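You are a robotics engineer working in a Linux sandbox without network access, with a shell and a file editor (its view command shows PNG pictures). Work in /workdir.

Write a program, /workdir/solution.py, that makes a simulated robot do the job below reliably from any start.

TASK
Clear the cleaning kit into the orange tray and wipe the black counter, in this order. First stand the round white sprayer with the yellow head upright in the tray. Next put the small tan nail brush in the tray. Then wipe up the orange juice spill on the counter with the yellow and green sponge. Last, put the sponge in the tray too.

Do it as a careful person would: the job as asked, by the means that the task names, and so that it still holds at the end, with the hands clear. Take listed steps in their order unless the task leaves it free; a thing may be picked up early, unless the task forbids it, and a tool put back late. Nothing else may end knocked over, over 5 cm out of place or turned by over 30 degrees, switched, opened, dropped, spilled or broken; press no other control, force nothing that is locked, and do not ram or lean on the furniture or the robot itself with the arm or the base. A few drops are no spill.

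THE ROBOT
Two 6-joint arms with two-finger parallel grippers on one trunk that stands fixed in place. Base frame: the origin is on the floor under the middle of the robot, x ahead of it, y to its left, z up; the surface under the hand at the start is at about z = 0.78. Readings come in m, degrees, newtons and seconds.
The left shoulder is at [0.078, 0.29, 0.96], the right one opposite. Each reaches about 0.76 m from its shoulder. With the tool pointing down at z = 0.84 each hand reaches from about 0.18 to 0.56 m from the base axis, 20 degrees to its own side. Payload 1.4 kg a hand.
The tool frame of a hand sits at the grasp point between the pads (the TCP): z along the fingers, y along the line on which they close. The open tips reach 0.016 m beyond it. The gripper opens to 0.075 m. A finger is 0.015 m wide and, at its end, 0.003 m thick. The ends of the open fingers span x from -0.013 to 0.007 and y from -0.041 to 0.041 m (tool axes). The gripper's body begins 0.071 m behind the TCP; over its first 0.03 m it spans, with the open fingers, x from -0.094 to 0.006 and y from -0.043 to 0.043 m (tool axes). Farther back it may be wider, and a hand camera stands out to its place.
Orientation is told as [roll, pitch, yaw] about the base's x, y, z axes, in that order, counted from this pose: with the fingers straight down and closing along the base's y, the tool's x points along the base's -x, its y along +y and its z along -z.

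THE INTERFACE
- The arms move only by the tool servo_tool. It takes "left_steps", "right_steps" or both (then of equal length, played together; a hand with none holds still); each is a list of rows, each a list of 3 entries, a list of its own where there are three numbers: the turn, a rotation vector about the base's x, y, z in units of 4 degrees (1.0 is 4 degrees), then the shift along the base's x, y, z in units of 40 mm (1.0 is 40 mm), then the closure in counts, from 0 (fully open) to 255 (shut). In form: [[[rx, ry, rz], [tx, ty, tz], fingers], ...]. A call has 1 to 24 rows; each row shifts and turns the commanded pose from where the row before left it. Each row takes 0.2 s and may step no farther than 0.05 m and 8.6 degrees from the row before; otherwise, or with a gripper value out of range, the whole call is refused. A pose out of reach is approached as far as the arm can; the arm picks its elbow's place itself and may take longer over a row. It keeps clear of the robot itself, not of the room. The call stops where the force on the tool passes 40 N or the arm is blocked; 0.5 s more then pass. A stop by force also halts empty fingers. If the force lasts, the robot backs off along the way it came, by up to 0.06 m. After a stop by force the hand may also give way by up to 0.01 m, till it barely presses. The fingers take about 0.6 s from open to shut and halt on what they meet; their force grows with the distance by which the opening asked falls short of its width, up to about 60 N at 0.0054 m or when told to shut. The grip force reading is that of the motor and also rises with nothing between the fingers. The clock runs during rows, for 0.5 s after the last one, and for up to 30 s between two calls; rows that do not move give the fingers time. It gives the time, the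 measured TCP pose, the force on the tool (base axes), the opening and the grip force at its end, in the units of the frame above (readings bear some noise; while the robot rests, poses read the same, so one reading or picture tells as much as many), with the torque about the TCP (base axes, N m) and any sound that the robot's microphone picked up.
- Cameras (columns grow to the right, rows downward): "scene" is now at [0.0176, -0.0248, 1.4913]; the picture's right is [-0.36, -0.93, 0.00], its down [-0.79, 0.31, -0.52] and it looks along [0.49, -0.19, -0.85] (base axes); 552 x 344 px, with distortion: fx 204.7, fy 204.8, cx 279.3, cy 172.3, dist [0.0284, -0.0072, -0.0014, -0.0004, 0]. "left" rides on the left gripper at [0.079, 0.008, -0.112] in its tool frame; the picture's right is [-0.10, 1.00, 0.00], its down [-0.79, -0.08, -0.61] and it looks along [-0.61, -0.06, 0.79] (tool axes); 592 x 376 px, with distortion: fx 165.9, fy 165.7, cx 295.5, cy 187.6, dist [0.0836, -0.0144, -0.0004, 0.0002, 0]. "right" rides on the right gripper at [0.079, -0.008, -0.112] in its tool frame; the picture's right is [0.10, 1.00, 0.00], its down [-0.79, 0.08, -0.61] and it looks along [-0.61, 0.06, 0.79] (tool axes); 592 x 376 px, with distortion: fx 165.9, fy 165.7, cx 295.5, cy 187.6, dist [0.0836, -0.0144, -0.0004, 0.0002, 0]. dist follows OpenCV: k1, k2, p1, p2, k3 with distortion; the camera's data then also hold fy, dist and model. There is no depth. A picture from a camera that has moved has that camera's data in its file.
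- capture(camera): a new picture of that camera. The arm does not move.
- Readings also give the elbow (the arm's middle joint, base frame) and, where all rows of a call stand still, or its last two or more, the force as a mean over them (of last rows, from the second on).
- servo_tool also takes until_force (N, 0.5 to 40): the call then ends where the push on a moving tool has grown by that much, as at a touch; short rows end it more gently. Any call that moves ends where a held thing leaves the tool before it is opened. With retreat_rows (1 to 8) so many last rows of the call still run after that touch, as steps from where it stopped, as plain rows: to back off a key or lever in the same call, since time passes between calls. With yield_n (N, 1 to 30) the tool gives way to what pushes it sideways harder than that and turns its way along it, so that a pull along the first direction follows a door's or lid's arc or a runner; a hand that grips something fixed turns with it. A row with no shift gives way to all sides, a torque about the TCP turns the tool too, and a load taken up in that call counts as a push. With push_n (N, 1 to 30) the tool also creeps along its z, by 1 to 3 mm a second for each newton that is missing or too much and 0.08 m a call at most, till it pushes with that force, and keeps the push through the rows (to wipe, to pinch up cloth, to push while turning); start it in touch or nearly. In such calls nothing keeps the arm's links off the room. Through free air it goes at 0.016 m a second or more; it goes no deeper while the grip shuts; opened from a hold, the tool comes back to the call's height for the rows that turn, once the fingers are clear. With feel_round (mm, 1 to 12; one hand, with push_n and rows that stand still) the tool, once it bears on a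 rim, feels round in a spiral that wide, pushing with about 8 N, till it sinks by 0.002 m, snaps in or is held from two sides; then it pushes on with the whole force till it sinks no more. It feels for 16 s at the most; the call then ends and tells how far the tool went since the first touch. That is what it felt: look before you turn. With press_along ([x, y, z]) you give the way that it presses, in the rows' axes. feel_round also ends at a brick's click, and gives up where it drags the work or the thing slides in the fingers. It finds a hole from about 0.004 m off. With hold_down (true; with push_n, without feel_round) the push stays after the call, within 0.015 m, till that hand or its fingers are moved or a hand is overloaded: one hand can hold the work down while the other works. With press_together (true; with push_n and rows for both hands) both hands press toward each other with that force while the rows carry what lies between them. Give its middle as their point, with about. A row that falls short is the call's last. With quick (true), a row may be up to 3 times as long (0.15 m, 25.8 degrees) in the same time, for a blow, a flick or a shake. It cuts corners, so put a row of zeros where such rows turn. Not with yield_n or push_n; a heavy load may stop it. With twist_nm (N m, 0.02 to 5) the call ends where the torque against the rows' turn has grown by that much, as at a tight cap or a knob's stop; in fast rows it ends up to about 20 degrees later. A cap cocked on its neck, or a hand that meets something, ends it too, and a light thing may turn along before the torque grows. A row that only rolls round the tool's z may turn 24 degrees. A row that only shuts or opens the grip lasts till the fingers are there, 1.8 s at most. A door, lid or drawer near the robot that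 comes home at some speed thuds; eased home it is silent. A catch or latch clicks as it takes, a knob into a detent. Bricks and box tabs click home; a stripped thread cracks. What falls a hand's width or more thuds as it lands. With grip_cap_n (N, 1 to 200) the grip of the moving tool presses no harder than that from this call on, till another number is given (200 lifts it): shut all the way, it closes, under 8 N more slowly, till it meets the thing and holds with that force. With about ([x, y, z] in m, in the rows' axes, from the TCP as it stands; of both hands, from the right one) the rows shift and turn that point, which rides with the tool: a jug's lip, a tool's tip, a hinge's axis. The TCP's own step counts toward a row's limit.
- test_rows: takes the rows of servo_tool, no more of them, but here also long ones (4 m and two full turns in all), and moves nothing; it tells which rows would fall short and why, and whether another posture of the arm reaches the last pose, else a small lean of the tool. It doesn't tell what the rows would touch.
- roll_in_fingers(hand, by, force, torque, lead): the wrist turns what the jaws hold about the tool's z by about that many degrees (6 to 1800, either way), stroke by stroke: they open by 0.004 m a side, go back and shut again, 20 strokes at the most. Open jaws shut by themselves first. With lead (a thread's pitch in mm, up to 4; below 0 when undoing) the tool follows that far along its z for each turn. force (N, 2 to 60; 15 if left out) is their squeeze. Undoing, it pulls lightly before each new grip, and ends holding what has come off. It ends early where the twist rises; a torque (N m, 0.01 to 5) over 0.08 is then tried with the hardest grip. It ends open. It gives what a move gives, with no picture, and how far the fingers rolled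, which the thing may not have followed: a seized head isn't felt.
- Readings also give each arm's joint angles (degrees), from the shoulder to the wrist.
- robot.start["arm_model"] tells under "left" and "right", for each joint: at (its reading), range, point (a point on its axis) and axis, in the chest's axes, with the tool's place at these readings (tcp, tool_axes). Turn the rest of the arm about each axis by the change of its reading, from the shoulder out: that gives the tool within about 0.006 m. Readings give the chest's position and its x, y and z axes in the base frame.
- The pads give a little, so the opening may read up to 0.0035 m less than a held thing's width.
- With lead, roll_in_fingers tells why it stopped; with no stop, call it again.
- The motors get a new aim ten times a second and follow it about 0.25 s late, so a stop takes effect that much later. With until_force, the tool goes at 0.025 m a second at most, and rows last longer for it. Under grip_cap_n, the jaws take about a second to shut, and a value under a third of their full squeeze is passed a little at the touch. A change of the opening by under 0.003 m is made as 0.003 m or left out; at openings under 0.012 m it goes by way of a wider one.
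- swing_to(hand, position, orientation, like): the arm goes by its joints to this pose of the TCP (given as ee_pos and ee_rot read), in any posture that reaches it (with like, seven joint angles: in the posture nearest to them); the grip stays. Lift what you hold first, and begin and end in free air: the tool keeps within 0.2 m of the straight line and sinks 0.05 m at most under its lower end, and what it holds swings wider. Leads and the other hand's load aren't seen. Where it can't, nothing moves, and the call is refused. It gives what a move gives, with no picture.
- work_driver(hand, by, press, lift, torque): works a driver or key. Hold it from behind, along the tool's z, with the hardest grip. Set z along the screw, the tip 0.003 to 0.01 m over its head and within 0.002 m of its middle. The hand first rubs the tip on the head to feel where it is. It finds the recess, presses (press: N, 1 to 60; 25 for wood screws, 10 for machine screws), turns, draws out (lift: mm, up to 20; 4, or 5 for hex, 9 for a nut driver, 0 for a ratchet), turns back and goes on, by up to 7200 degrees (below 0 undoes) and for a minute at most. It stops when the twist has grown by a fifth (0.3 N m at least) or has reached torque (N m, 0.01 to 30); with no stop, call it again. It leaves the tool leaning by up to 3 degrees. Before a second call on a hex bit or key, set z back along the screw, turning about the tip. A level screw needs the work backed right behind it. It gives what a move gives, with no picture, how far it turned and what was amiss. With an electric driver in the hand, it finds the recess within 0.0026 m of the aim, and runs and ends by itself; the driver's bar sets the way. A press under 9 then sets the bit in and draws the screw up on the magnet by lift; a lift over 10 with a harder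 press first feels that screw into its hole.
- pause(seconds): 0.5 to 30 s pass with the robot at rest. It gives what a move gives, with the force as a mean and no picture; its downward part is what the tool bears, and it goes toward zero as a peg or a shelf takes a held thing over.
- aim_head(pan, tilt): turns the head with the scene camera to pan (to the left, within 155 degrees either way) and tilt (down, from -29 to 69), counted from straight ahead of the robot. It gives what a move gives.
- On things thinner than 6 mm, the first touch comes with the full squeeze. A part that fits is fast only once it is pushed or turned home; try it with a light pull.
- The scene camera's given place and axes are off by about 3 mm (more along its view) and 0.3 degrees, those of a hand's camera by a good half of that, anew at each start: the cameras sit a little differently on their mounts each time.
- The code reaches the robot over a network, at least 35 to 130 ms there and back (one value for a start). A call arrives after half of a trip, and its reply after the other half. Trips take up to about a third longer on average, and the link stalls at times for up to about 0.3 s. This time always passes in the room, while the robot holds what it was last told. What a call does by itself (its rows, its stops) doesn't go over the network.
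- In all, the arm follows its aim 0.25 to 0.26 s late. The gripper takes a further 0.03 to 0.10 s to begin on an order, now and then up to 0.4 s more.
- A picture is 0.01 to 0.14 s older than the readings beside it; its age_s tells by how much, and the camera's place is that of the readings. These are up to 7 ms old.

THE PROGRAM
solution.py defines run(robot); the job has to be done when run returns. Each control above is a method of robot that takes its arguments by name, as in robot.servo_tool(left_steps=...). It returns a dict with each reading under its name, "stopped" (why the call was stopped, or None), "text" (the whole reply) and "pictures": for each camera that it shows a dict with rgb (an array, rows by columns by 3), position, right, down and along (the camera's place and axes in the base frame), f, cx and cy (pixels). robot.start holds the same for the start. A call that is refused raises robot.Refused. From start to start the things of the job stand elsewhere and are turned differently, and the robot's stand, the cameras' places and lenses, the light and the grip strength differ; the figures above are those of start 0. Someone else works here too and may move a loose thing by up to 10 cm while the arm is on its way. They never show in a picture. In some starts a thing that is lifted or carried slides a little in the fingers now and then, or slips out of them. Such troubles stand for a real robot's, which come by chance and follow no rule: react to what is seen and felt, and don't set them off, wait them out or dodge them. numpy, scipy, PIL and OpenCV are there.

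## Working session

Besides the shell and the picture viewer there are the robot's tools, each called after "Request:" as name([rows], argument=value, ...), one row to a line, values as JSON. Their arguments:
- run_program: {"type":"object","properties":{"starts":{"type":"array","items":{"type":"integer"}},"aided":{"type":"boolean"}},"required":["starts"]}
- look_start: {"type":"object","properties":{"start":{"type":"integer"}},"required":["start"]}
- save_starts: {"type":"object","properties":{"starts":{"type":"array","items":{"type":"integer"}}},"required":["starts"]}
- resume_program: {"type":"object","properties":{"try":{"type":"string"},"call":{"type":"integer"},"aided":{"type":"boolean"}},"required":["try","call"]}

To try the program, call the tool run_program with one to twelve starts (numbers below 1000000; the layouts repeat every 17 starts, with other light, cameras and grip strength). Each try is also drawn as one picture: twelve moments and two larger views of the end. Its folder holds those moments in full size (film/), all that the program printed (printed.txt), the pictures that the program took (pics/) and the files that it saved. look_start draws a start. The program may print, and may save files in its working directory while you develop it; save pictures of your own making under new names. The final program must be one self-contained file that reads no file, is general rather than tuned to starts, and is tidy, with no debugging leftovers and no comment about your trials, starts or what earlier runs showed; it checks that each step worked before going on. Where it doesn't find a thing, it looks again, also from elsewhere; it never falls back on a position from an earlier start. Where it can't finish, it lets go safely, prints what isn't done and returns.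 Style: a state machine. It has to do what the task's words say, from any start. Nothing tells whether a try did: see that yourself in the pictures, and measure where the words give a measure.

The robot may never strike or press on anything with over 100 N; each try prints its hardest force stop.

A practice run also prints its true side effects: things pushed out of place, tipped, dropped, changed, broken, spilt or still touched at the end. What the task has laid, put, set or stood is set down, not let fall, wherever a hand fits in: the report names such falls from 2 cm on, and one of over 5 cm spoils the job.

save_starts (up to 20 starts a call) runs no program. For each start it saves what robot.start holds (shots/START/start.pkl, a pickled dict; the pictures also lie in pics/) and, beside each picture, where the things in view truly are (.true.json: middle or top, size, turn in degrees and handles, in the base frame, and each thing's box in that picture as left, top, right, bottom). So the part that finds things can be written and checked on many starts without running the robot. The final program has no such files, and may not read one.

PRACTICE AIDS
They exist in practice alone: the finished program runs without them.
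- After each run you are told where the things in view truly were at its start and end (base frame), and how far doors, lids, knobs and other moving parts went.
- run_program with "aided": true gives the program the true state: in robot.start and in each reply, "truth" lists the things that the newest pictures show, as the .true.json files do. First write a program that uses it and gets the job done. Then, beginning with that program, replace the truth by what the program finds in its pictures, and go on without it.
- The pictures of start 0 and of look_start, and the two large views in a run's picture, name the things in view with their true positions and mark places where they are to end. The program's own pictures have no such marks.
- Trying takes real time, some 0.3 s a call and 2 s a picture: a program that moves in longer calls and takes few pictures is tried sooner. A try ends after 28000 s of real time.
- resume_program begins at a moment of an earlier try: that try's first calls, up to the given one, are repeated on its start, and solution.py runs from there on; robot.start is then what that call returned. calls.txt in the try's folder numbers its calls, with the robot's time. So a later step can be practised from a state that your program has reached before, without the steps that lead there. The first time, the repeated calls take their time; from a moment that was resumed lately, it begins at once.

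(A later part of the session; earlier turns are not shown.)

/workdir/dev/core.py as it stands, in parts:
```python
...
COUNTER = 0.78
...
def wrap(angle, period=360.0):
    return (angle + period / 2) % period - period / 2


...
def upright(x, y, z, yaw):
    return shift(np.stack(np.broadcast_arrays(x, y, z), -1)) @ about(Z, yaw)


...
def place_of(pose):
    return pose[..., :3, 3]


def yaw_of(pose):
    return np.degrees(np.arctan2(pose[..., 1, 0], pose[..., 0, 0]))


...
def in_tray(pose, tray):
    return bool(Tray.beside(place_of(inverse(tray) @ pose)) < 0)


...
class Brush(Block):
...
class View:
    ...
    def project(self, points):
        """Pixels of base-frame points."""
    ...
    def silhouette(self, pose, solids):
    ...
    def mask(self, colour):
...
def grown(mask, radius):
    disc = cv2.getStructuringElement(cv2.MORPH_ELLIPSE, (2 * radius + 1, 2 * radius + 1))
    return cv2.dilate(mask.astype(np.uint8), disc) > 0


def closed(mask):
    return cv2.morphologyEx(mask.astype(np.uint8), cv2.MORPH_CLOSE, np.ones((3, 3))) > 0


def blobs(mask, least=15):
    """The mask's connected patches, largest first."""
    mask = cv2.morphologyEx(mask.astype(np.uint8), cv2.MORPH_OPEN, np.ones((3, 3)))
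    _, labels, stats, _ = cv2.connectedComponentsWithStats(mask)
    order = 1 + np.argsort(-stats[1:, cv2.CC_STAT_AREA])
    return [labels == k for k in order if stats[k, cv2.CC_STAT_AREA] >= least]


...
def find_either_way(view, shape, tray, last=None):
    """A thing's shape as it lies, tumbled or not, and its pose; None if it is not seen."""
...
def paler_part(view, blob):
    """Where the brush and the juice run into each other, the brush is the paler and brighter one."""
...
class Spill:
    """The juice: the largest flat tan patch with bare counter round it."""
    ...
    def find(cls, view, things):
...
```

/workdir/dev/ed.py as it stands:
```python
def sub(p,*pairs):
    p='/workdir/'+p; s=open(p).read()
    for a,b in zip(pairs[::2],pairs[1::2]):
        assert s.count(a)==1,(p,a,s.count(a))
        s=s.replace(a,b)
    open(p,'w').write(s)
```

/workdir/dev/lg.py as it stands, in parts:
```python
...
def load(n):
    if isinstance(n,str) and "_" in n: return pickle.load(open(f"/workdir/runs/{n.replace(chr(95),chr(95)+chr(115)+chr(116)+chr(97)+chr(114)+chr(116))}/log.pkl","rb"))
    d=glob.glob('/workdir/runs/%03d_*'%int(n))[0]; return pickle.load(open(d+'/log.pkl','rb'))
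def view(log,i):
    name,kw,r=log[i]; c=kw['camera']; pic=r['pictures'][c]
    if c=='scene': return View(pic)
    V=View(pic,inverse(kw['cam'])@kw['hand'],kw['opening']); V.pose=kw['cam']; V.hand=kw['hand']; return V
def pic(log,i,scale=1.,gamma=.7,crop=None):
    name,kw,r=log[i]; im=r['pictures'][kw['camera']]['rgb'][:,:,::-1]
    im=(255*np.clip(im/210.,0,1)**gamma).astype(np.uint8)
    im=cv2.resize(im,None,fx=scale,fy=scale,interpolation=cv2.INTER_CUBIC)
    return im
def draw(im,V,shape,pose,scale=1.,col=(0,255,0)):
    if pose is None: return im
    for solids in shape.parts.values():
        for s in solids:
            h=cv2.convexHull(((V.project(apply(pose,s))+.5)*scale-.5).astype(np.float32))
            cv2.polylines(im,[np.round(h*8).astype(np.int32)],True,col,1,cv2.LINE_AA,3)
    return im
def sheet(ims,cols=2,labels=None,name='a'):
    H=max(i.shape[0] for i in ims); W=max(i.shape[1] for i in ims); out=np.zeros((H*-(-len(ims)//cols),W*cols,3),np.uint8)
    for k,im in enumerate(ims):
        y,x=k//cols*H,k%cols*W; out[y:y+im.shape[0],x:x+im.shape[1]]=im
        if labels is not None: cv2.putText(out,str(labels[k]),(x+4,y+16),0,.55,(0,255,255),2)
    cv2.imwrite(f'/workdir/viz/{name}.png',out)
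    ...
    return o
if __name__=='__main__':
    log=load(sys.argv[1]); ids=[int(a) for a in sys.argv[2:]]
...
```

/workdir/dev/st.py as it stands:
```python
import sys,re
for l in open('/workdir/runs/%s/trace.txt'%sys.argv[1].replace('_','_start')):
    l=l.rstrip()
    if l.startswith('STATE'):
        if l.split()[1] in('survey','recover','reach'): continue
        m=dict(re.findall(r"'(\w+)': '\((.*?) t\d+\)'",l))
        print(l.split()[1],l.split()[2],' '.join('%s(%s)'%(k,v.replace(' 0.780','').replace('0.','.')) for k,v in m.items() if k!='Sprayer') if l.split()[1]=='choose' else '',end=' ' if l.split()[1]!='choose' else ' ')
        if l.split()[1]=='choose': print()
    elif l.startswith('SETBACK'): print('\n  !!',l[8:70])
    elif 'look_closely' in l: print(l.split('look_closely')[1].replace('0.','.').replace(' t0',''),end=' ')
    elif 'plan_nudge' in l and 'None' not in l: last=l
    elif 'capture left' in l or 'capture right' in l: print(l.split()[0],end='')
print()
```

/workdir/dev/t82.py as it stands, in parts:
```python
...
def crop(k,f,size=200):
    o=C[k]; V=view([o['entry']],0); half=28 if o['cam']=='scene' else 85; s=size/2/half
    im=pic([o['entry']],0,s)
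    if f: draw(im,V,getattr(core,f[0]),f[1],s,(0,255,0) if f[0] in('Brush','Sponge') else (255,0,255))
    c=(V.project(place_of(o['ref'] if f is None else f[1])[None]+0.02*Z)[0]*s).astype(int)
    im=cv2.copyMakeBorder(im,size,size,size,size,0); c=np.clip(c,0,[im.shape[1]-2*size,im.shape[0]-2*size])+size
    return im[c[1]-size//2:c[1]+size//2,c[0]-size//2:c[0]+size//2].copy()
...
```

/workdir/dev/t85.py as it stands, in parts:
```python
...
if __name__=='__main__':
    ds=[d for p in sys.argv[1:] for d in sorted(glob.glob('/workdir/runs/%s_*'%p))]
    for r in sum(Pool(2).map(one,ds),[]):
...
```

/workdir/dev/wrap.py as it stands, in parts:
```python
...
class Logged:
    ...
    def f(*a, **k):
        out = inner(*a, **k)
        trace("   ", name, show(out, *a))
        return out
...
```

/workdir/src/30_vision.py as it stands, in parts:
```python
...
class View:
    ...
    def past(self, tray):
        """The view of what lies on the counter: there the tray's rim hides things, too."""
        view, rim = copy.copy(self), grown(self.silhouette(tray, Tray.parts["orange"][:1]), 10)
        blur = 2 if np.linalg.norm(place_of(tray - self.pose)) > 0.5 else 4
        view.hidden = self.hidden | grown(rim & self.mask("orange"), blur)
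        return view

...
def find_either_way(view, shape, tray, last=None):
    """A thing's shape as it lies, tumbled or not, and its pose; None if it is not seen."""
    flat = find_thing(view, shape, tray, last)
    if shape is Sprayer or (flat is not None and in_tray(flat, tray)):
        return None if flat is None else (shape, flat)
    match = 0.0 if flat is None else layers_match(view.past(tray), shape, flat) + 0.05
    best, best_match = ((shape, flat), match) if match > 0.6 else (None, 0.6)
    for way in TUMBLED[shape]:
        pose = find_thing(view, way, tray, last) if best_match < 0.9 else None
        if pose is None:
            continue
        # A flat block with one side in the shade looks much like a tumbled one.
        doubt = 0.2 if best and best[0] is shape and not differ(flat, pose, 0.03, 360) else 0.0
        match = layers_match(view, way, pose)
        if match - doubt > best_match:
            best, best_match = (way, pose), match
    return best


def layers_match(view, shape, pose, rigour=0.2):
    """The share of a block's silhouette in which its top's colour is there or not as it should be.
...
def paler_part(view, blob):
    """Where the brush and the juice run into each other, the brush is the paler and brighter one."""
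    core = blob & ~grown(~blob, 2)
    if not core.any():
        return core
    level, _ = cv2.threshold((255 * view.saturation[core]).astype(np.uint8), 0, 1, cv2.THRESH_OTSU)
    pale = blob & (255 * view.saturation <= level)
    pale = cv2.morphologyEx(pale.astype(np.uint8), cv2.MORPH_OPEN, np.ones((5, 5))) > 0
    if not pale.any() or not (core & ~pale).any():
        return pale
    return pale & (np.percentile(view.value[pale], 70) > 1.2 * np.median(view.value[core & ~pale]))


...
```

View /workdir/viz/a.png

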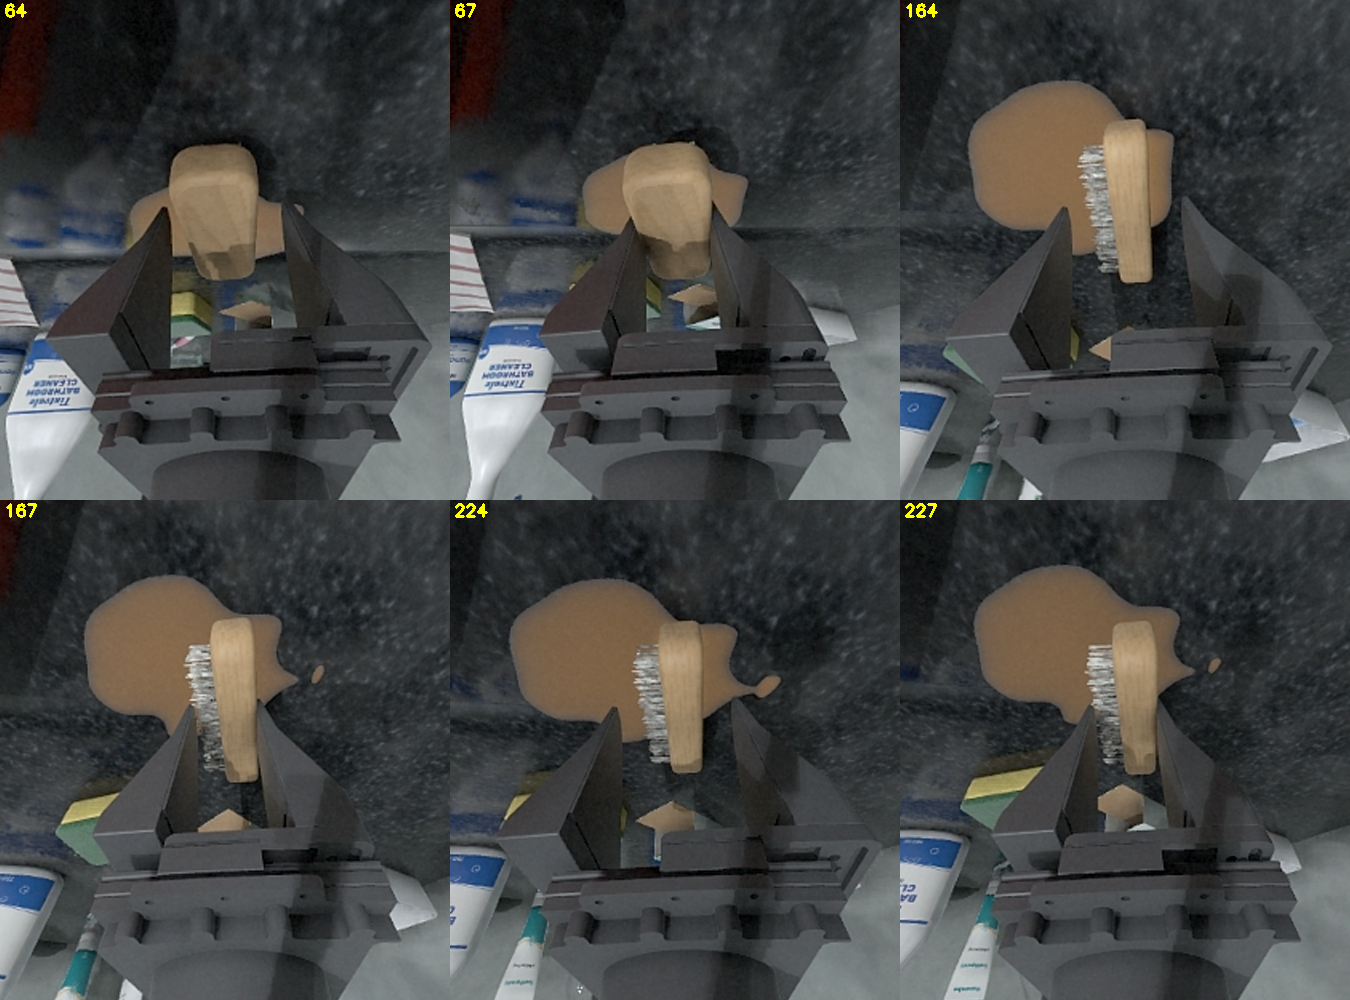

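```bash
cd /workdir/dev && cat > t88.py <<'E'
from lg import *
log=load('046_119005')
ims=[];L=[]
for i in [78,206,235,247]:
    V=view(log,i); crop=lambda a: cv2.resize(a[40:200,190:380],None,fx=1.75,fy=1.75,interpolation=cv2.INTER_NEAREST)
    g=lambda a,lo,hi: cv2.applyColorMap((255*np.clip((a-lo)/(hi-lo),0,1)).astype(np.uint8),cv2.COLORMAP_TURBO)
    m=np.zeros(V.value.shape+(3,),np.uint8)
    for blob in blobs(closed(V.mask('tan')),30)[:3]:
        m[blob]=(90,90,90); m[paler_part(V,blob)]=(0,200,255)
    m[V.mask('white')]=(255,255,255)
    ims+= [crop(g(V.saturation,.3,.65)),crop(g(V.value,40,170)),crop(g(V.hue,20,40)),crop(m)]; L+=['%d sat'%i,'val','hue','mask']
sheet(ims,4,L)
E
python3 t88.py
```

```text
(no output)
```

View /workdir/viz/a.png

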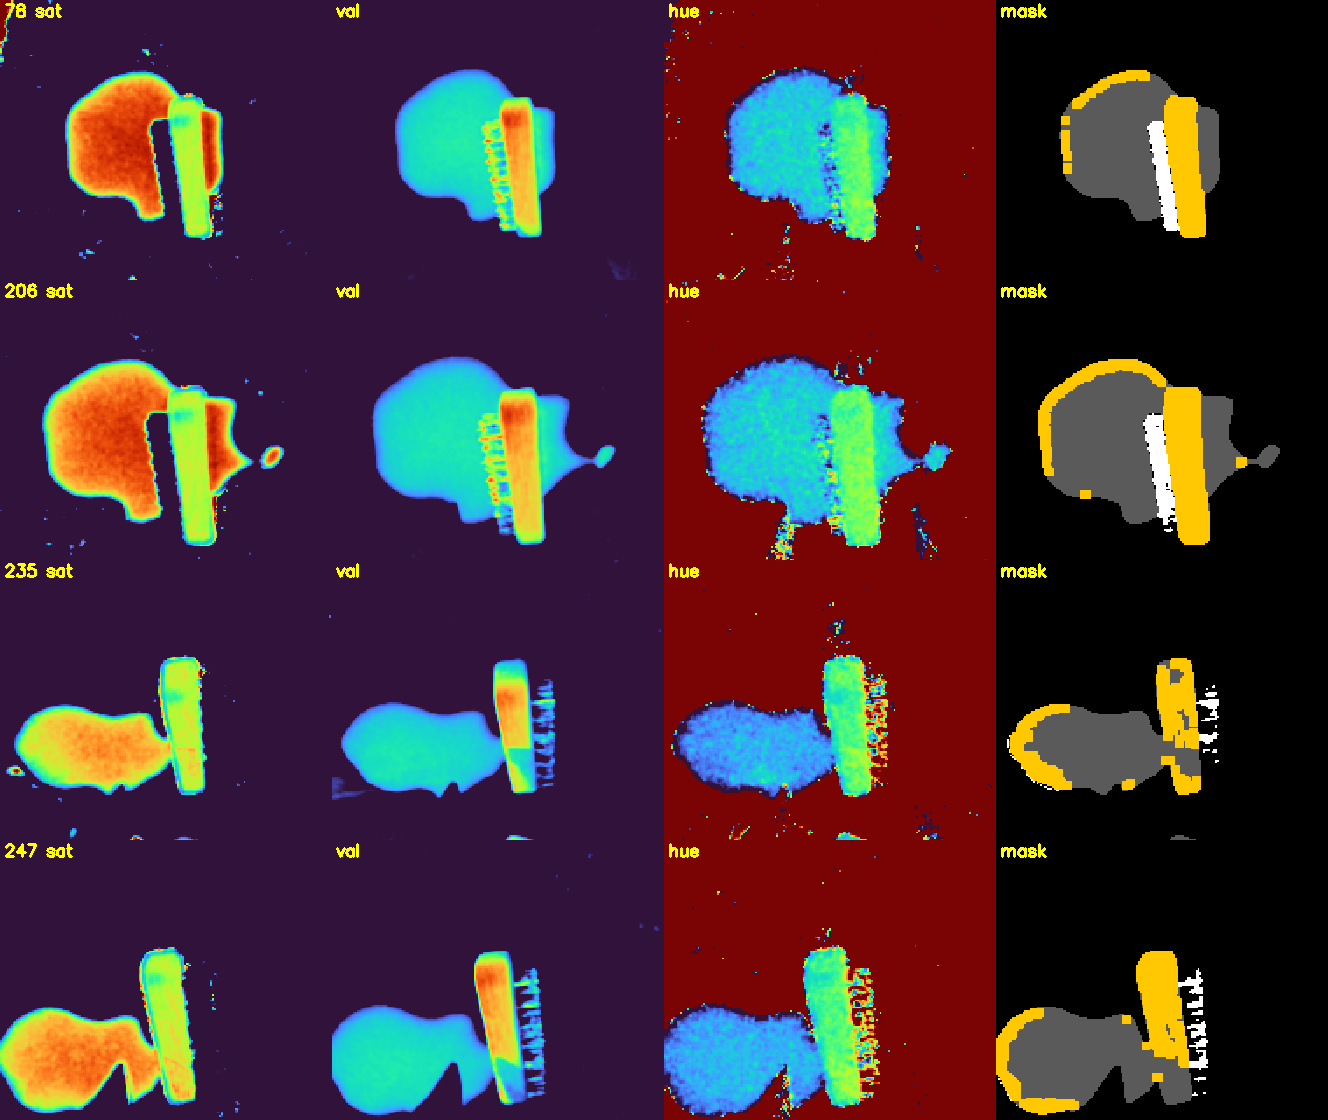

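```bash
cd /workdir/dev && cat > t89.py <<'E'
from lg import *
import os
from multiprocessing import Pool
def one(d):
    log=pickle.load(open(d+'/log.pkl','rb')); out=[]; st=None; spill=None; done=set()
    for i,e in enumerate(log):
        if e[0]=='capture' and st:
            nx=([s[1] for f in log[i:] for s in f[1].get('states',[])]+[st[1]])[0]['things']
            cam=e[1]['camera']
            if cam=='scene' and st[0]=='survey' and 'Brush' in nx and spill is None:
                V=view(log,i); import core
                spill=Spill.find(V,{getattr(core,k):v for k,v in nx.items()}); pose=nx['Brush']
            elif cam=='left' and st[0] in('reach',) and st[1]['shape']=='Brush' and spill is not None and 'Brush' in nx and cam not in done:
                V=view(log,i); pose=nx['Brush']
            else: V=None
            if V is not None and spill is not None:
                done.add(cam)
                wood=V.silhouette(pose,Brush.parts['tan'])&V.mask('tan')&~V.hidden; w=wood&~grown(~wood,1)
                j=V.silhouette(np.eye(4),[spill.outset])&V.mask('tan')&~grown(wood,3)&~V.hidden; j=j&~grown(~j,1)
                if w.sum()>20 and j.sum()>20:
                    out.append((cam,os.path.basename(d),i,*[(np.median(a[m]),np.std(a[m])) for a in (V.hue,V.saturation,V.value) for m in (w,j)],
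                      *[(np.median(a[w])-np.median(a[j]))/(np.std(a[w])+np.std(a[j])) for a in (V.hue,-V.saturation,V.hue-20*V.saturation,V.hue-40*V.saturation,V.hue-80*V.saturation)]))
        for s in e[1].get('states',[]): st=s
    return out
if __name__=='__main__':
    ds=[d for p in sys.argv[1:] for d in sorted(glob.glob('/workdir/runs/%s_*'%p))]
    R=sum(Pool(8).map(one,ds),[])
    for cam in('scene','left'):
        r=[x for x in R if x[0]==cam]; print(cam,len(r))
        for k,n in enumerate('hue_w hue_j sat_w sat_j val_w val_j'.split()): a=np.array([x[3+k] for x in r]); print('  ',n,np.percentile(a[:,0],[0,10,50,90,100]).round(2),'sd',np.percentile(a[:,1],[10,50,90,100]).round(3))
        for k,n in enumerate('hue sat h20 h40 h80'.split()): print('   sep',n,np.percentile([x[9+k] for x in r],[0,5,10,50,90]).round(2))
E
python3 t89.py 027 031 032 033 034 035 037 039 045 046
```

```text
scene 120
   hue_w [27.71 27.98 28.29 28.63 28.92] sd [0.596 0.8   1.081 1.347]
   hue_j [25.74 25.96 26.28 26.65 26.92] sd [0.825 1.01  1.332 1.582]
   sat_w [0.47 0.48 0.48 0.49 0.5 ] sd [0.022 0.026 0.032 0.037]
   sat_j [0.6  0.61 0.62 0.63 0.65] sd [0.053 0.056 0.062 0.067]
   val_w [ 94.45 105.87 118.83 135.99 146.15] sd [ 8.114 10.306 11.774 13.818]
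   val_j [60.81 71.54 79.89 89.75 96.76] sd [ 6.255  7.429  9.213 10.564]
   sep hue [0.6  0.75 0.79 1.11 1.46]
   sep sat [1.22 1.42 1.47 1.63 1.84]
   sep h20 [1.72 2.01 2.18 3.1  4.24]
   sep h40 [1.83 2.17 2.29 2.77 3.22]
   sep h80 [1.71 1.92 1.97 2.22 2.5 ]
left 120
   hue_w [26.31 27.6  28.26 28.83 31.88] sd [0.709 1.053 1.977 2.871]
   hue_j [24.37 24.97 25.61 26.28 27.53] sd [0.883 1.119 1.47  2.445]
   sat_w [0.38 0.44 0.48 0.49 0.51] sd [0.022 0.027 0.042 0.066]
   sat_j [0.47 0.53 0.56 0.6  0.64] sd [0.049 0.054 0.059 0.065]
   val_w [ 57.65 110.62 126.94 146.71 166.8 ] sd [14.872 22.862 31.994 42.496]
   val_j [ 71.33  80.72  90.24 103.96 116.17] sd [ 5.109  6.55   8.253 24.529]
   sep hue [0.01 0.54 0.67 1.15 1.71]
   sep sat [-0.14  0.64  0.68  1.07  1.46]
   sep h20 [-0.07  1.23  1.49  2.19  3.28]
   sep h40 [-0.1   1.26  1.51  2.23  2.95]
   sep h80 [-0.1   1.1   1.19  1.71  2.26]
```

```bash
cd /workdir/dev && cat > t90.py <<'E'
"""collect the pictures in which the brush's wood runs into the juice"""
from lg import *
import os,core
from multiprocessing import Pool
def one(d):
    try: log=pickle.load(open(d+'/log.pkl','rb'))
    except Exception: return []
    out=[]; st=None; run=os.path.basename(d)
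    for i,e in enumerate(log):
        if e[0]=='capture' and st and 'things' in st[1] and (e[1]['camera']=='scene' or 'hand' in e[1]):
            nx=([s[1] for f in log[i:] for s in f[1].get('states',[])]+[st[1]])[0]['things']
            cam=e[1]['camera']; sh=next((k for k in nx if 'Brush' in k),None); ref=nx.get(sh)
            if run=='046_start119005' and i>70:
                sh='BrushOnSide'; ref=upright(*((.444,.198,COUNTER,34) if i<170 else (.441,.2,COUNTER,34) if i<230 else (.391,.243,COUNTER,-161)))
            ok=sh and 'Tray' in nx and not in_tray(ref,nx['Tray']) and ((cam=='scene' and st[0]=='survey') or (cam!='scene' and st[0] in('reach','grasp','nudge') and 'Brush' in (st[1]['shape'] or '') and not e[1].get('load') and e[1]['hand'][2,3]>.825))
            if ok:
                V=view(log,i); wood=V.silhouette(ref,getattr(core,sh).parts['tan'])
                B=[b for b in blobs(V.mask('tan'),30) if (b&wood).sum()>.3*wood.sum()]
                if B and (B[0]&~grown(wood,3)).sum()>.2*wood.sum():
                    out.append(dict(run=run,i=i,cam=cam,kind='Brush',shape=sh,tray=nx['Tray'],last=None if cam=='scene' else ref,ref=ref,entry=(e[0],{k:v for k,v in e[1].items() if k!='states'},e[2])))
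        for s in e[1].get('states',[]): st=s
    return out
if __name__=='__main__':
    ds=[d for d in sorted(glob.glob('/workdir/runs/0*_*')) if int(os.path.basename(d)[:3])>=17]
    R=sum(Pool(8).map(one,ds),[]); pickle.dump(R,open('merged.pkl','wb')); print(Counter((o['cam'],o['shape']) for o in R)); print(Counter(o['run'] for o in R))
E
python3 t90.py
cat > t91.py <<'E'
from lg import *
import core
from multiprocessing import Pool
C=pickle.load(open('merged.pkl','rb'))
def one(k):
    o=C[k]; V=view([o['entry']],0)
    f=find_either_way(V,Brush,o['tray'],o['last'])
    return None if f is None else (f[0].__name__,f[1])
def crop(k,f,size=190):
    o=C[k]; V=view([o['entry']],0); half=28 if o['cam']=='scene' else 85; s=size/2/half
    im=pic([o['entry']],0,s)
    if f: draw(im,V,getattr(core,f[0]),f[1],s,(0,255,0) if f[0] in('Brush','Sponge') else (255,0,255))
    c=(V.project(place_of(o['ref'])[None]+0.02*Z)[0]*s).astype(int)
    im=cv2.copyMakeBorder(im,size,size,size,size,0); c=np.clip(c,0,[im.shape[1]-2*size,im.shape[0]-2*size])+size
    return im[c[1]-size//2:c[1]+size//2,c[0]-size//2:c[0]+size//2].copy()
if __name__=='__main__':
    with Pool(8) as p: R=p.map(one,range(len(C)))
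    pickle.dump(R,open('merged_%s.pkl'%sys.argv[1],'wb')); bad=[]; cnt=Counter()
    for k,(o,f) in enumerate(zip(C,R)):
        d=f and np.linalg.norm(place_of(f[1]-o['ref'])[:2]); a=f and abs(wrap(yaw_of(f[1])-yaw_of(o['ref']),360 if 'Side' in f[0] else 180))
        v='none' if f is None else 'far' if d>.02 else 'shape' if f[0]!=o['shape'] else 'off' if (d>(.012 if o['cam']=='scene' else .006) or a>10) else 'ok'
        cnt[o['cam'][0],o['shape'],v]+=1
        if v!='ok' and (o['cam']!='scene' or v!='shape'): bad.append((k,v))
    for k in sorted(cnt): print(k,cnt[k])
    print([(k,v,C[k]['run'],C[k]['i']) for k,v in bad])
    if bad: sheet([crop(k,R[k]) for k,v in bad[:42]],7,['%d %s'%(k,v) for k,v in bad[:42]])
E
python3 t91.py old
```

```text
Counter({('left', 'Brush'): 233, ('scene', 'Brush'): 54, ('left', 'BrushOnSide'): 33, ('scene', 'BrushOnSide'): 30, ('left', 'BrushOnBack'): 5})
Counter({'046_start119005': 51, '035_start86010': 36, '042_start6': 22, '042_start11': 16, '024_start3003': 10, '041_start15': 9, '044_start6': 9, '042_start15': 8, '046_start119013': 7, '021_start6006': 5, '041_start2': 5, '042_start16': 5, '044_start11': 5, '044_start16': 5, '018_start13': 4, '021_start11011': 4, '031_start42006': 4, '031_start42012': 4, '041_start13': 4, '042_start13': 4, '044_start8': 4, '046_start119011': 4, '018_start6': 3, '040_start97000': 3, '042_start2': 3, '044_start3': 3, '044_start5': 3, '046_start119006': 3, '046_start119007': 3, '020_start23': 2, '020_start27': 2, '021_start1001': 2, '021_start2002': 2, '021_start3003': 2, '021_start5005': 2, '027_start31002': 2, '027_start31004': 2, '027_start31006': 2, '027_start31012': 2, '028_start3003': 2, '028_start31004': 2, '028_start6006': 2, '031_start42001': 2, '031_start42003': 2, '031_start42005': 2, '032_start53002':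 2, '032_start53004': 2, '032_start53010': 2, '032_start53012': 2, '033_start64001': 2, '033_start64003': 2, '033_start64011': 2, '034_start75011': 2, '034_start75028': 2, '034_start75045': 2, '035_start86001': 2, '035_start86006': 2, '035_start86007': 2, '035_start86008': 2, '035_start86009': 2, '037_start86010': 2, '037_start86014': 2, '037_start86016': 2, '037_start86018': 2, '037_start86027': 2, '037_start86044': 2, '038_start86044': 2, '039_start97007': 2, '039_start97008': 2, '042_start5': 2, '045_start108006': 2, '045_start108007': 2, '045_start108008': 2, '045_start108024': 2, '046_start119015': 2, '020_start21': 1, '020_start22': 1, '023_start3003': 1, '029_start41': 1, '031_start42011': 1, '032_start53011': 1, '033_start64009': 1, '033_start64010': 1, '034_start75012': 1, '039_start97000': 1, '039_start97006': 1, '039_start97009': 1, '041_start6': 1, '044_start10': 1, '044_start13': 1, '045_start108004': 1, '045_start108005': 1})
('l', 'Brush', 'far') 7
('l', 'Brush', 'none') 5
('l', 'Brush', 'off') 8
('l', 'Brush', 'ok') 213
('l', 'BrushOnBack', 'far') 2
('l', 'BrushOnBack', 'ok') 2
('l', 'BrushOnBack', 'shape') 1
('l', 'BrushOnSide', 'far') 8
('l', 'BrushOnSide', 'none') 5
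('l', 'BrushOnSide', 'ok') 20
('s', 'Brush', 'ok') 54
('s', 'BrushOnSide', 'far') 1
('s', 'BrushOnSide', 'none') 1
('s', 'BrushOnSide', 'ok') 3
('s', 'BrushOnSide', 'shape') 25
[(0, 'far', '018_start13', 50), (5, 'far', '018_start6', 54), (15, 'far', '021_start11011', 70), (30, 'shape', '023_start3003', 8), (32, 'off', '024_start3003', 109), (33, 'off', '024_start3003', 112), (36, 'off', '024_start3003', 123), (55, 'off', '029_start41', 90), (62, 'far', '031_start42006', 50), (63, 'off', '031_start42006', 53), (90, 'far', '034_start75012', 52), (97, 'far', '035_start86006', 51), (187, 'far', '042_start11', 105), (192, 'far', '042_start11', 134), (212, 'none', '042_start16', 261), (213, 'none', '042_start16', 299), (214, 'none', '042_start16', 324), (215, 'none', '042_start16', 361), (216, 'none', '042_start16', 386), (225, 'far', '042_start6', 111), (229, 'off', '042_start6', 141), (231, 'off', '042_start6', 148), (242, 'off', '042_start6', 182), (263, 'none', '044_start6', 78), (285, 'far', '046_start119005', 50), (291, 'far', '046_start119005', 78), (294, 'far', '046_start119005', 91), (297, 'far', '046_start119005', 104), (300, 'far', '046_start119005', 117), (303, 'far', '046_start119005', 130), (306, 'far', '046_start119005', 143), (313, 'far', '046_start119005', 178), (316, 'far', '046_start119005', 191), (320, 'none', '046_start119005', 206), (326, 'none', '046_start119005', 235), (330, 'none', '046_start119005', 247), (332, 'none', '046_start119005', 254), (334, 'none', '046_start119005', 261)]
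```

View /workdir/viz/a.png

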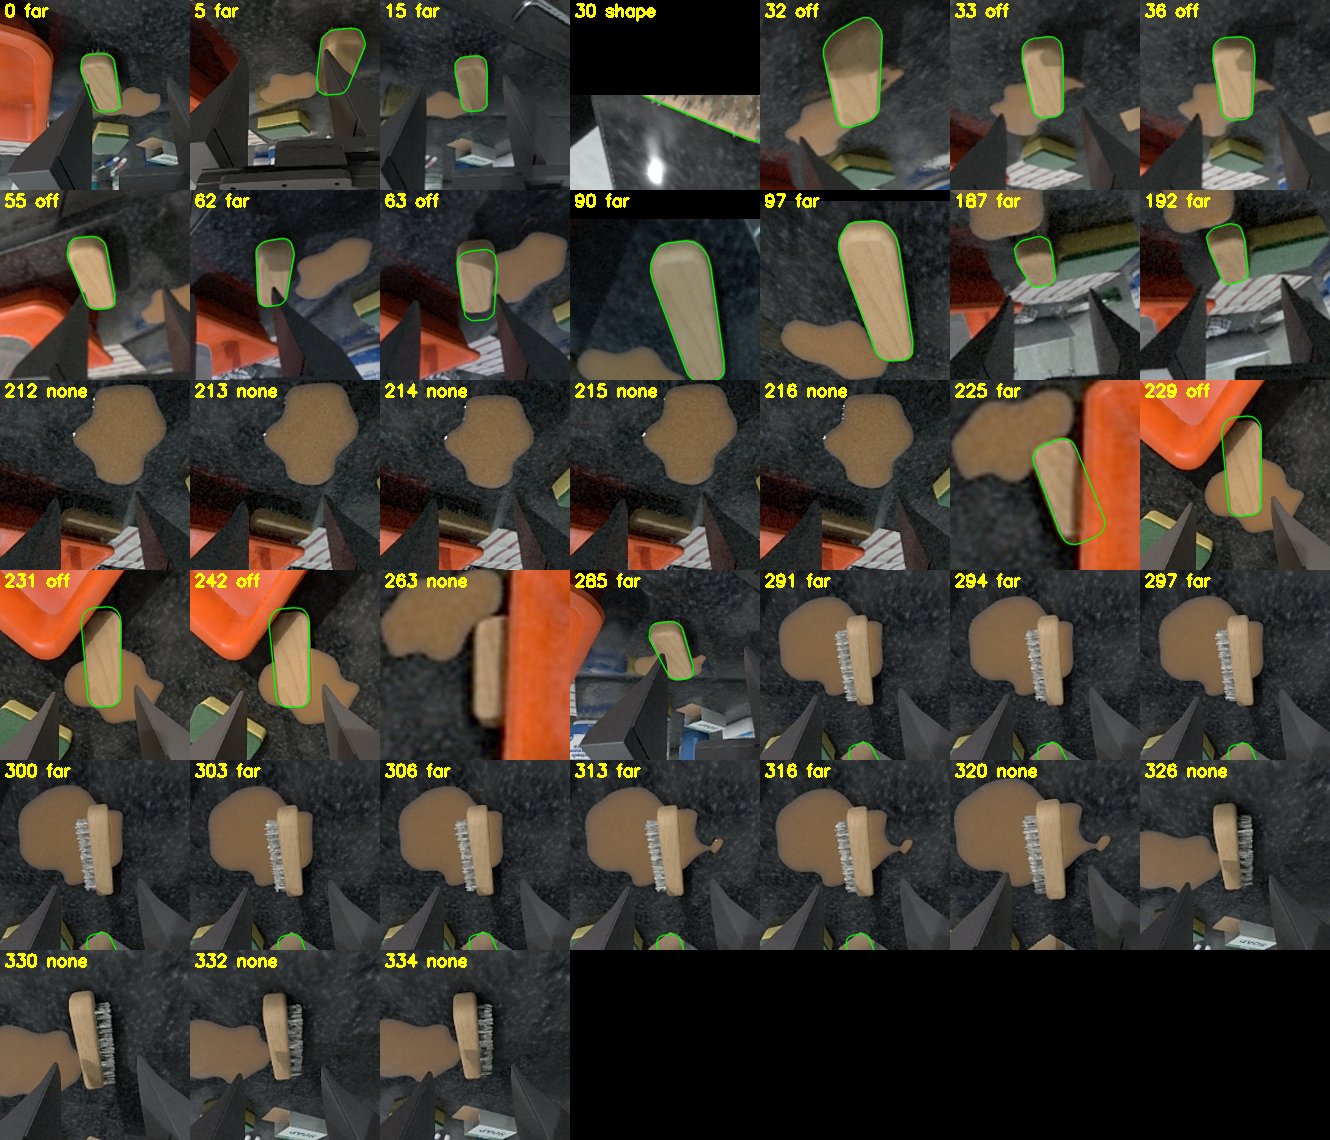

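```bash
cd /workdir/dev && python3 - <<'E'
from ed import sub
sub('src/30_vision.py',
'''    """Where the brush and the juice run into each other, the brush is the paler and brighter one."""
    core = blob & ~grown(~blob, 2)
    if not core.any():
        return core
    level, _ = cv2.threshold((255 * view.saturation[core]).astype(np.uint8), 0, 1, cv2.THRESH_OTSU)
    pale = blob & (255 * view.saturation <= level)
    pale = cv2.morphologyEx(pale.astype(np.uint8), cv2.MORPH_OPEN, np.ones((5, 5))) > 0
''',
'''    """Where the brush and the juice run into each other, the brush is paler, yellower and brighter."""
    core = blob & ~grown(~blob, 2)
    if not core.any():
        return core
    tone = np.clip(8 * (view.hue - 30 * view.saturation), 0, 255).astype(np.uint8)
    pale = blob & (tone > cv2.threshold(tone[core], 0, 1, cv2.THRESH_OTSU)[0])
    pale = cv2.morphologyEx(closed(pale).astype(np.uint8), cv2.MORPH_OPEN, np.ones((5, 5))) > 0
''',
'''    match = 0.0 if flat is None else layers_match(view.past(tray), shape, flat) + 0.05
''',
'''    match = 0.0 if flat is None else layers_match(view.past(tray), shape, flat) + 0.05
    if flat is not None and last is not None:   # far from the last place it may well be another thing
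        match -= 2 * np.linalg.norm(place_of(flat - last))
''')
E
python3 build.py core; python3 t91.py new
```

```text
('l', 'Brush', 'far') 7
('l', 'Brush', 'none') 5
('l', 'Brush', 'off') 12
('l', 'Brush', 'ok') 209
('l', 'BrushOnBack', 'far') 3
('l', 'BrushOnBack', 'none') 1
('l', 'BrushOnBack', 'shape') 1
('l', 'BrushOnSide', 'ok') 33
('s', 'Brush', 'off') 1
('s', 'Brush', 'ok') 53
('s', 'BrushOnSide', 'far') 2
('s', 'BrushOnSide', 'none') 1
('s', 'BrushOnSide', 'ok') 3
('s', 'BrushOnSide', 'shape') 24
[(0, 'far', '018_start13', 50), (5, 'far', '018_start6', 54), (15, 'far', '021_start11011', 70), (30, 'shape', '023_start3003', 8), (32, 'off', '024_start3003', 109), (33, 'off', '024_start3003', 112), (36, 'off', '024_start3003', 123), (39, 'off', '024_start3003', 134), (55, 'off', '029_start41', 90), (62, 'far', '031_start42006', 50), (63, 'off', '031_start42006', 53), (64, 'off', '031_start42006', 56), (90, 'far', '034_start75012', 52), (97, 'far', '035_start86006', 51), (187, 'far', '042_start11', 105), (188, 'far', '042_start11', 108), (192, 'far', '042_start11', 134), (193, 'none', '042_start11', 137), (212, 'none', '042_start16', 261), (213, 'none', '042_start16', 299), (214, 'none', '042_start16', 324), (215, 'none', '042_start16', 361), (216, 'none', '042_start16', 386), (225, 'far', '042_start6', 111), (229, 'off', '042_start6', 141), (231, 'off', '042_start6', 148), (242, 'off', '042_start6', 182), (254, 'off', '044_start16', 117), (255, 'off', '044_start16', 120), (263, 'none', '044_start6', 78), (264, 'far', '044_start6', 80), (266, 'off', '044_start6', 103), (285, 'far', '046_start119005', 50)]
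```

View /workdir/viz/a.png

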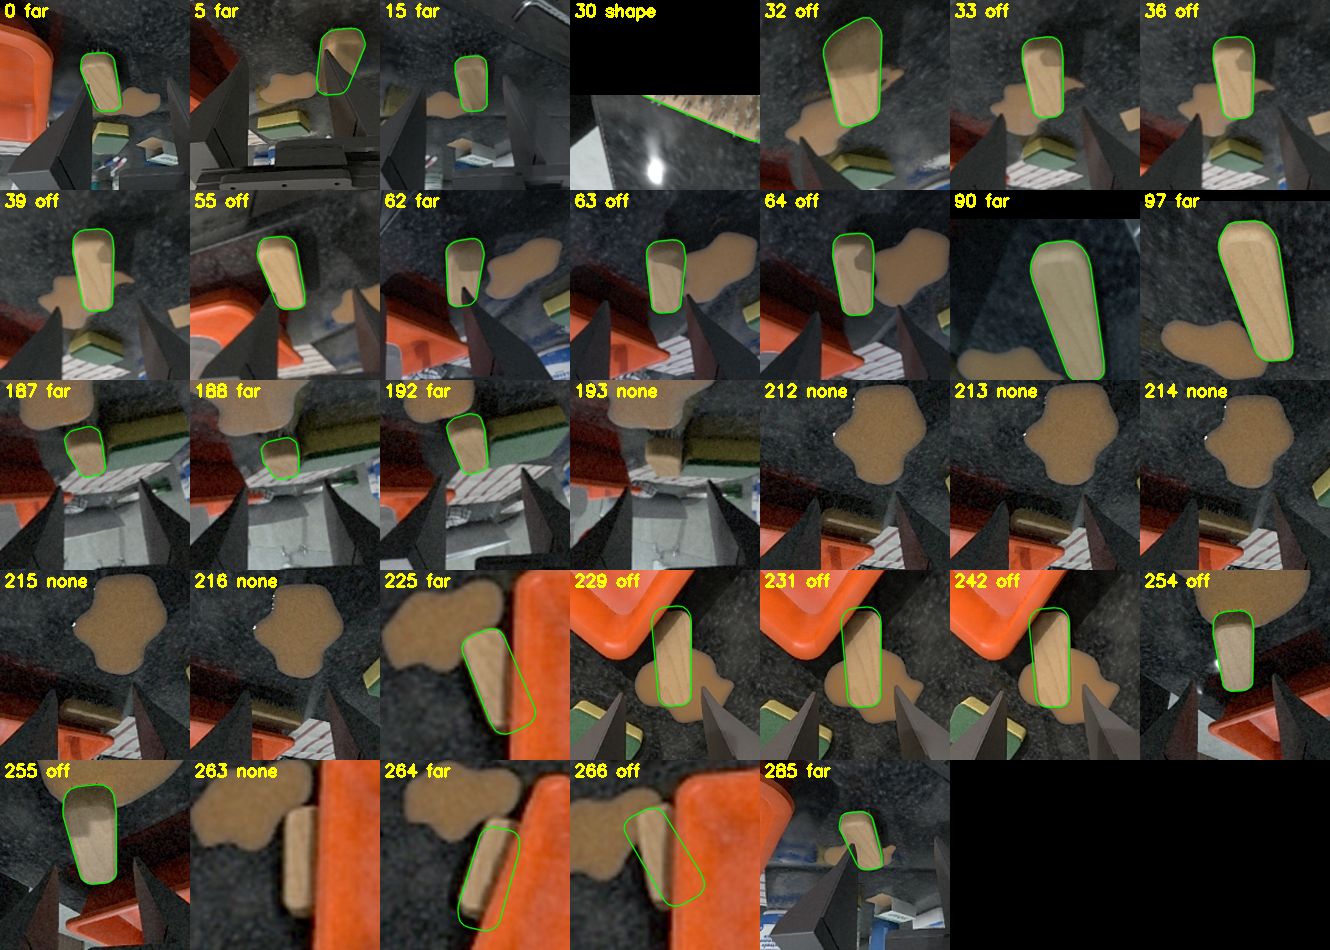

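```bash
cd /workdir/dev && cat > t92.py <<'E'
from t91 import *
old=pickle.load(open('merged_old.pkl','rb')); new=pickle.load(open('merged_new.pkl','rb'))
ims=[];L=[]
for k in (225,263,264,266):
    o=C[k]; V=view([o['entry']],0).past(o['tray']); c=V.project(place_of(o['ref'])[None]+0.02*Z)[0].astype(int)
    cr=lambda a: cv2.resize(a[c[1]-28:c[1]+28,c[0]-28:c[0]+28],(224,224),interpolation=cv2.INTER_NEAREST)
    g=lambda a,lo,hi: cv2.applyColorMap((255*np.clip((a-lo)/(hi-lo),0,1)).astype(np.uint8),cv2.COLORMAP_TURBO)
    m=np.zeros(V.value.shape+(3,),np.uint8); m[V.hidden]=(80,0,0)
    for blob in blobs(V.mask('tan'),30)[:3]:
        m[blob]=(90,90,90); m[paler_part(V,blob)]=(0,200,255)
    ims+=[crop(k,old[k],224),crop(k,new[k],224),cr(g(V.saturation,.3,.65)),cr(g(V.hue-30*V.saturation,0,20)),cr(m)]; L+=['%d old'%k,'new','sat','tone','mask']
    print(k,[f and (f[0],place_of(f[1]),round(yaw_of(f[1]))) for f in (old[k],new[k])])
sheet(ims,5,L)
E
python3 t92.py; python3 st.py 044_6 | cut -c1-250
```

```text
225 [('Brush', array([0.384 , 0.2177, 0.78  ]), 27), ('Brush', array([0.384, 0.218, 0.78 ]), 28)]
263 [None, None]
264 [('BrushOnSide', array([0.3866, 0.2357, 0.78  ]), -167), ('Brush', array([0.3713, 0.2158, 0.78  ]), 11)]
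266 [('Brush', array([0.4156, 0.216 , 0.78  ]), 19), ('Brush', array([0.4144, 0.2175, 0.78  ]), 34)]
choose None Tray(.387 .063 y97) Brush(.324 .296 y178) Sponge(.577 .255 y104) 
calibrate Sprayer  #6#8#10#14 Sprayer(.409 -.215 .776 y90) grasp Sprayer  #16 Sprayer(.410 -.214 .776 y90) #18 Sprayer(.410 -.213 .778 y90) #25#28stow Sprayer  #30#33#35choose Sprayer Tray(.387 .063 y97) Brush(.324 .296 y178) Sponge(.577 .255 y104) 
calibrate Brush  #43#45#47#51 Brush(.319 .301 .778 y177) grasp Brush  #53 Brush(.317 .301 .777 y177) #59#62#65#67choose Brush Tray(.387 .063 y97) Sponge(.577 .255 y104) BrushOnSide(.387 .236 y-167) 
nudge BrushOnSide  #83 Brush(.380 .220 .776 y-172) choose Brush Tray(.386 .059 y97) Brush(.354 .216 y20) Sponge(.577 .255 y103) 
nudge Brush  #95 Brush(.352 .220 .776 y19) choose Brush Tray(.386 .059 y97) Brush(.416 .216 y19) Sponge(.577 .255 y103) 
nudge Brush  #106 Brush(.414 .220 .776 y18) choose Brush Tray(.386 .059 y97) Brush(.464 .223 y17) Sponge(.578 .255 y104) 
nudge Brush  #118 Brush(.460 .226 .777 y14) choose Brush Tray(.386 .059 y97) Brush(.454 .242 y46) Sponge(.577 .255 y103) 
#131 Brush(.446 .246 .780 y42) grasp Brush  #133 Brush(.448 .249 .774 y42) #139#142stow Brush  #145#148#150
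  !! the left hand does not get where it should
set_aside Brush  choose Brush Tray(.386 .059 y97) Brush(.415 .364 y26) Sponge(.577 .255 y103) 
#165 Brush(.408 .369 .779 y26) grasp Brush  #167 Brush(.407 .370 .778 y26) #174#177stow Brush  #180#183#185choose Brush Tray(.386 .059 y97) Brush(.348 .058 .784 y97) Sponge(.577 .255 y103) 
#195 Sponge(.572 .265 .780 y105) grasp Sponge  #199 Sponge(.572 .267 .781 y105) #208#211wipe Sponge  #215#219#222#226inspect Sponge  #232#234#239choose Sponge Tray(.386 .059 y97) Brush(.348 .058 .784 y97) Sponge(.398 .242 y12) 
nudge Sponge  #251 Sponge(.391 .246 .783 y11) choose Sponge Tray(.386 .059 y97) Brush(.348 .058 .784 y97) Sponge(.360 .246 y27) 
#262 Sponge(.350 .248 .784 y29) grasp Sponge  #264 Sponge(.350 .248 .783 y29) #270#273stow Sponge  #276#279#281#286choose Sponge Tray(.390 .061 y96) Brush(.351 .060 .784 y96) Sponge(.433 .103 .784 y95) 
finish Sponge  
```

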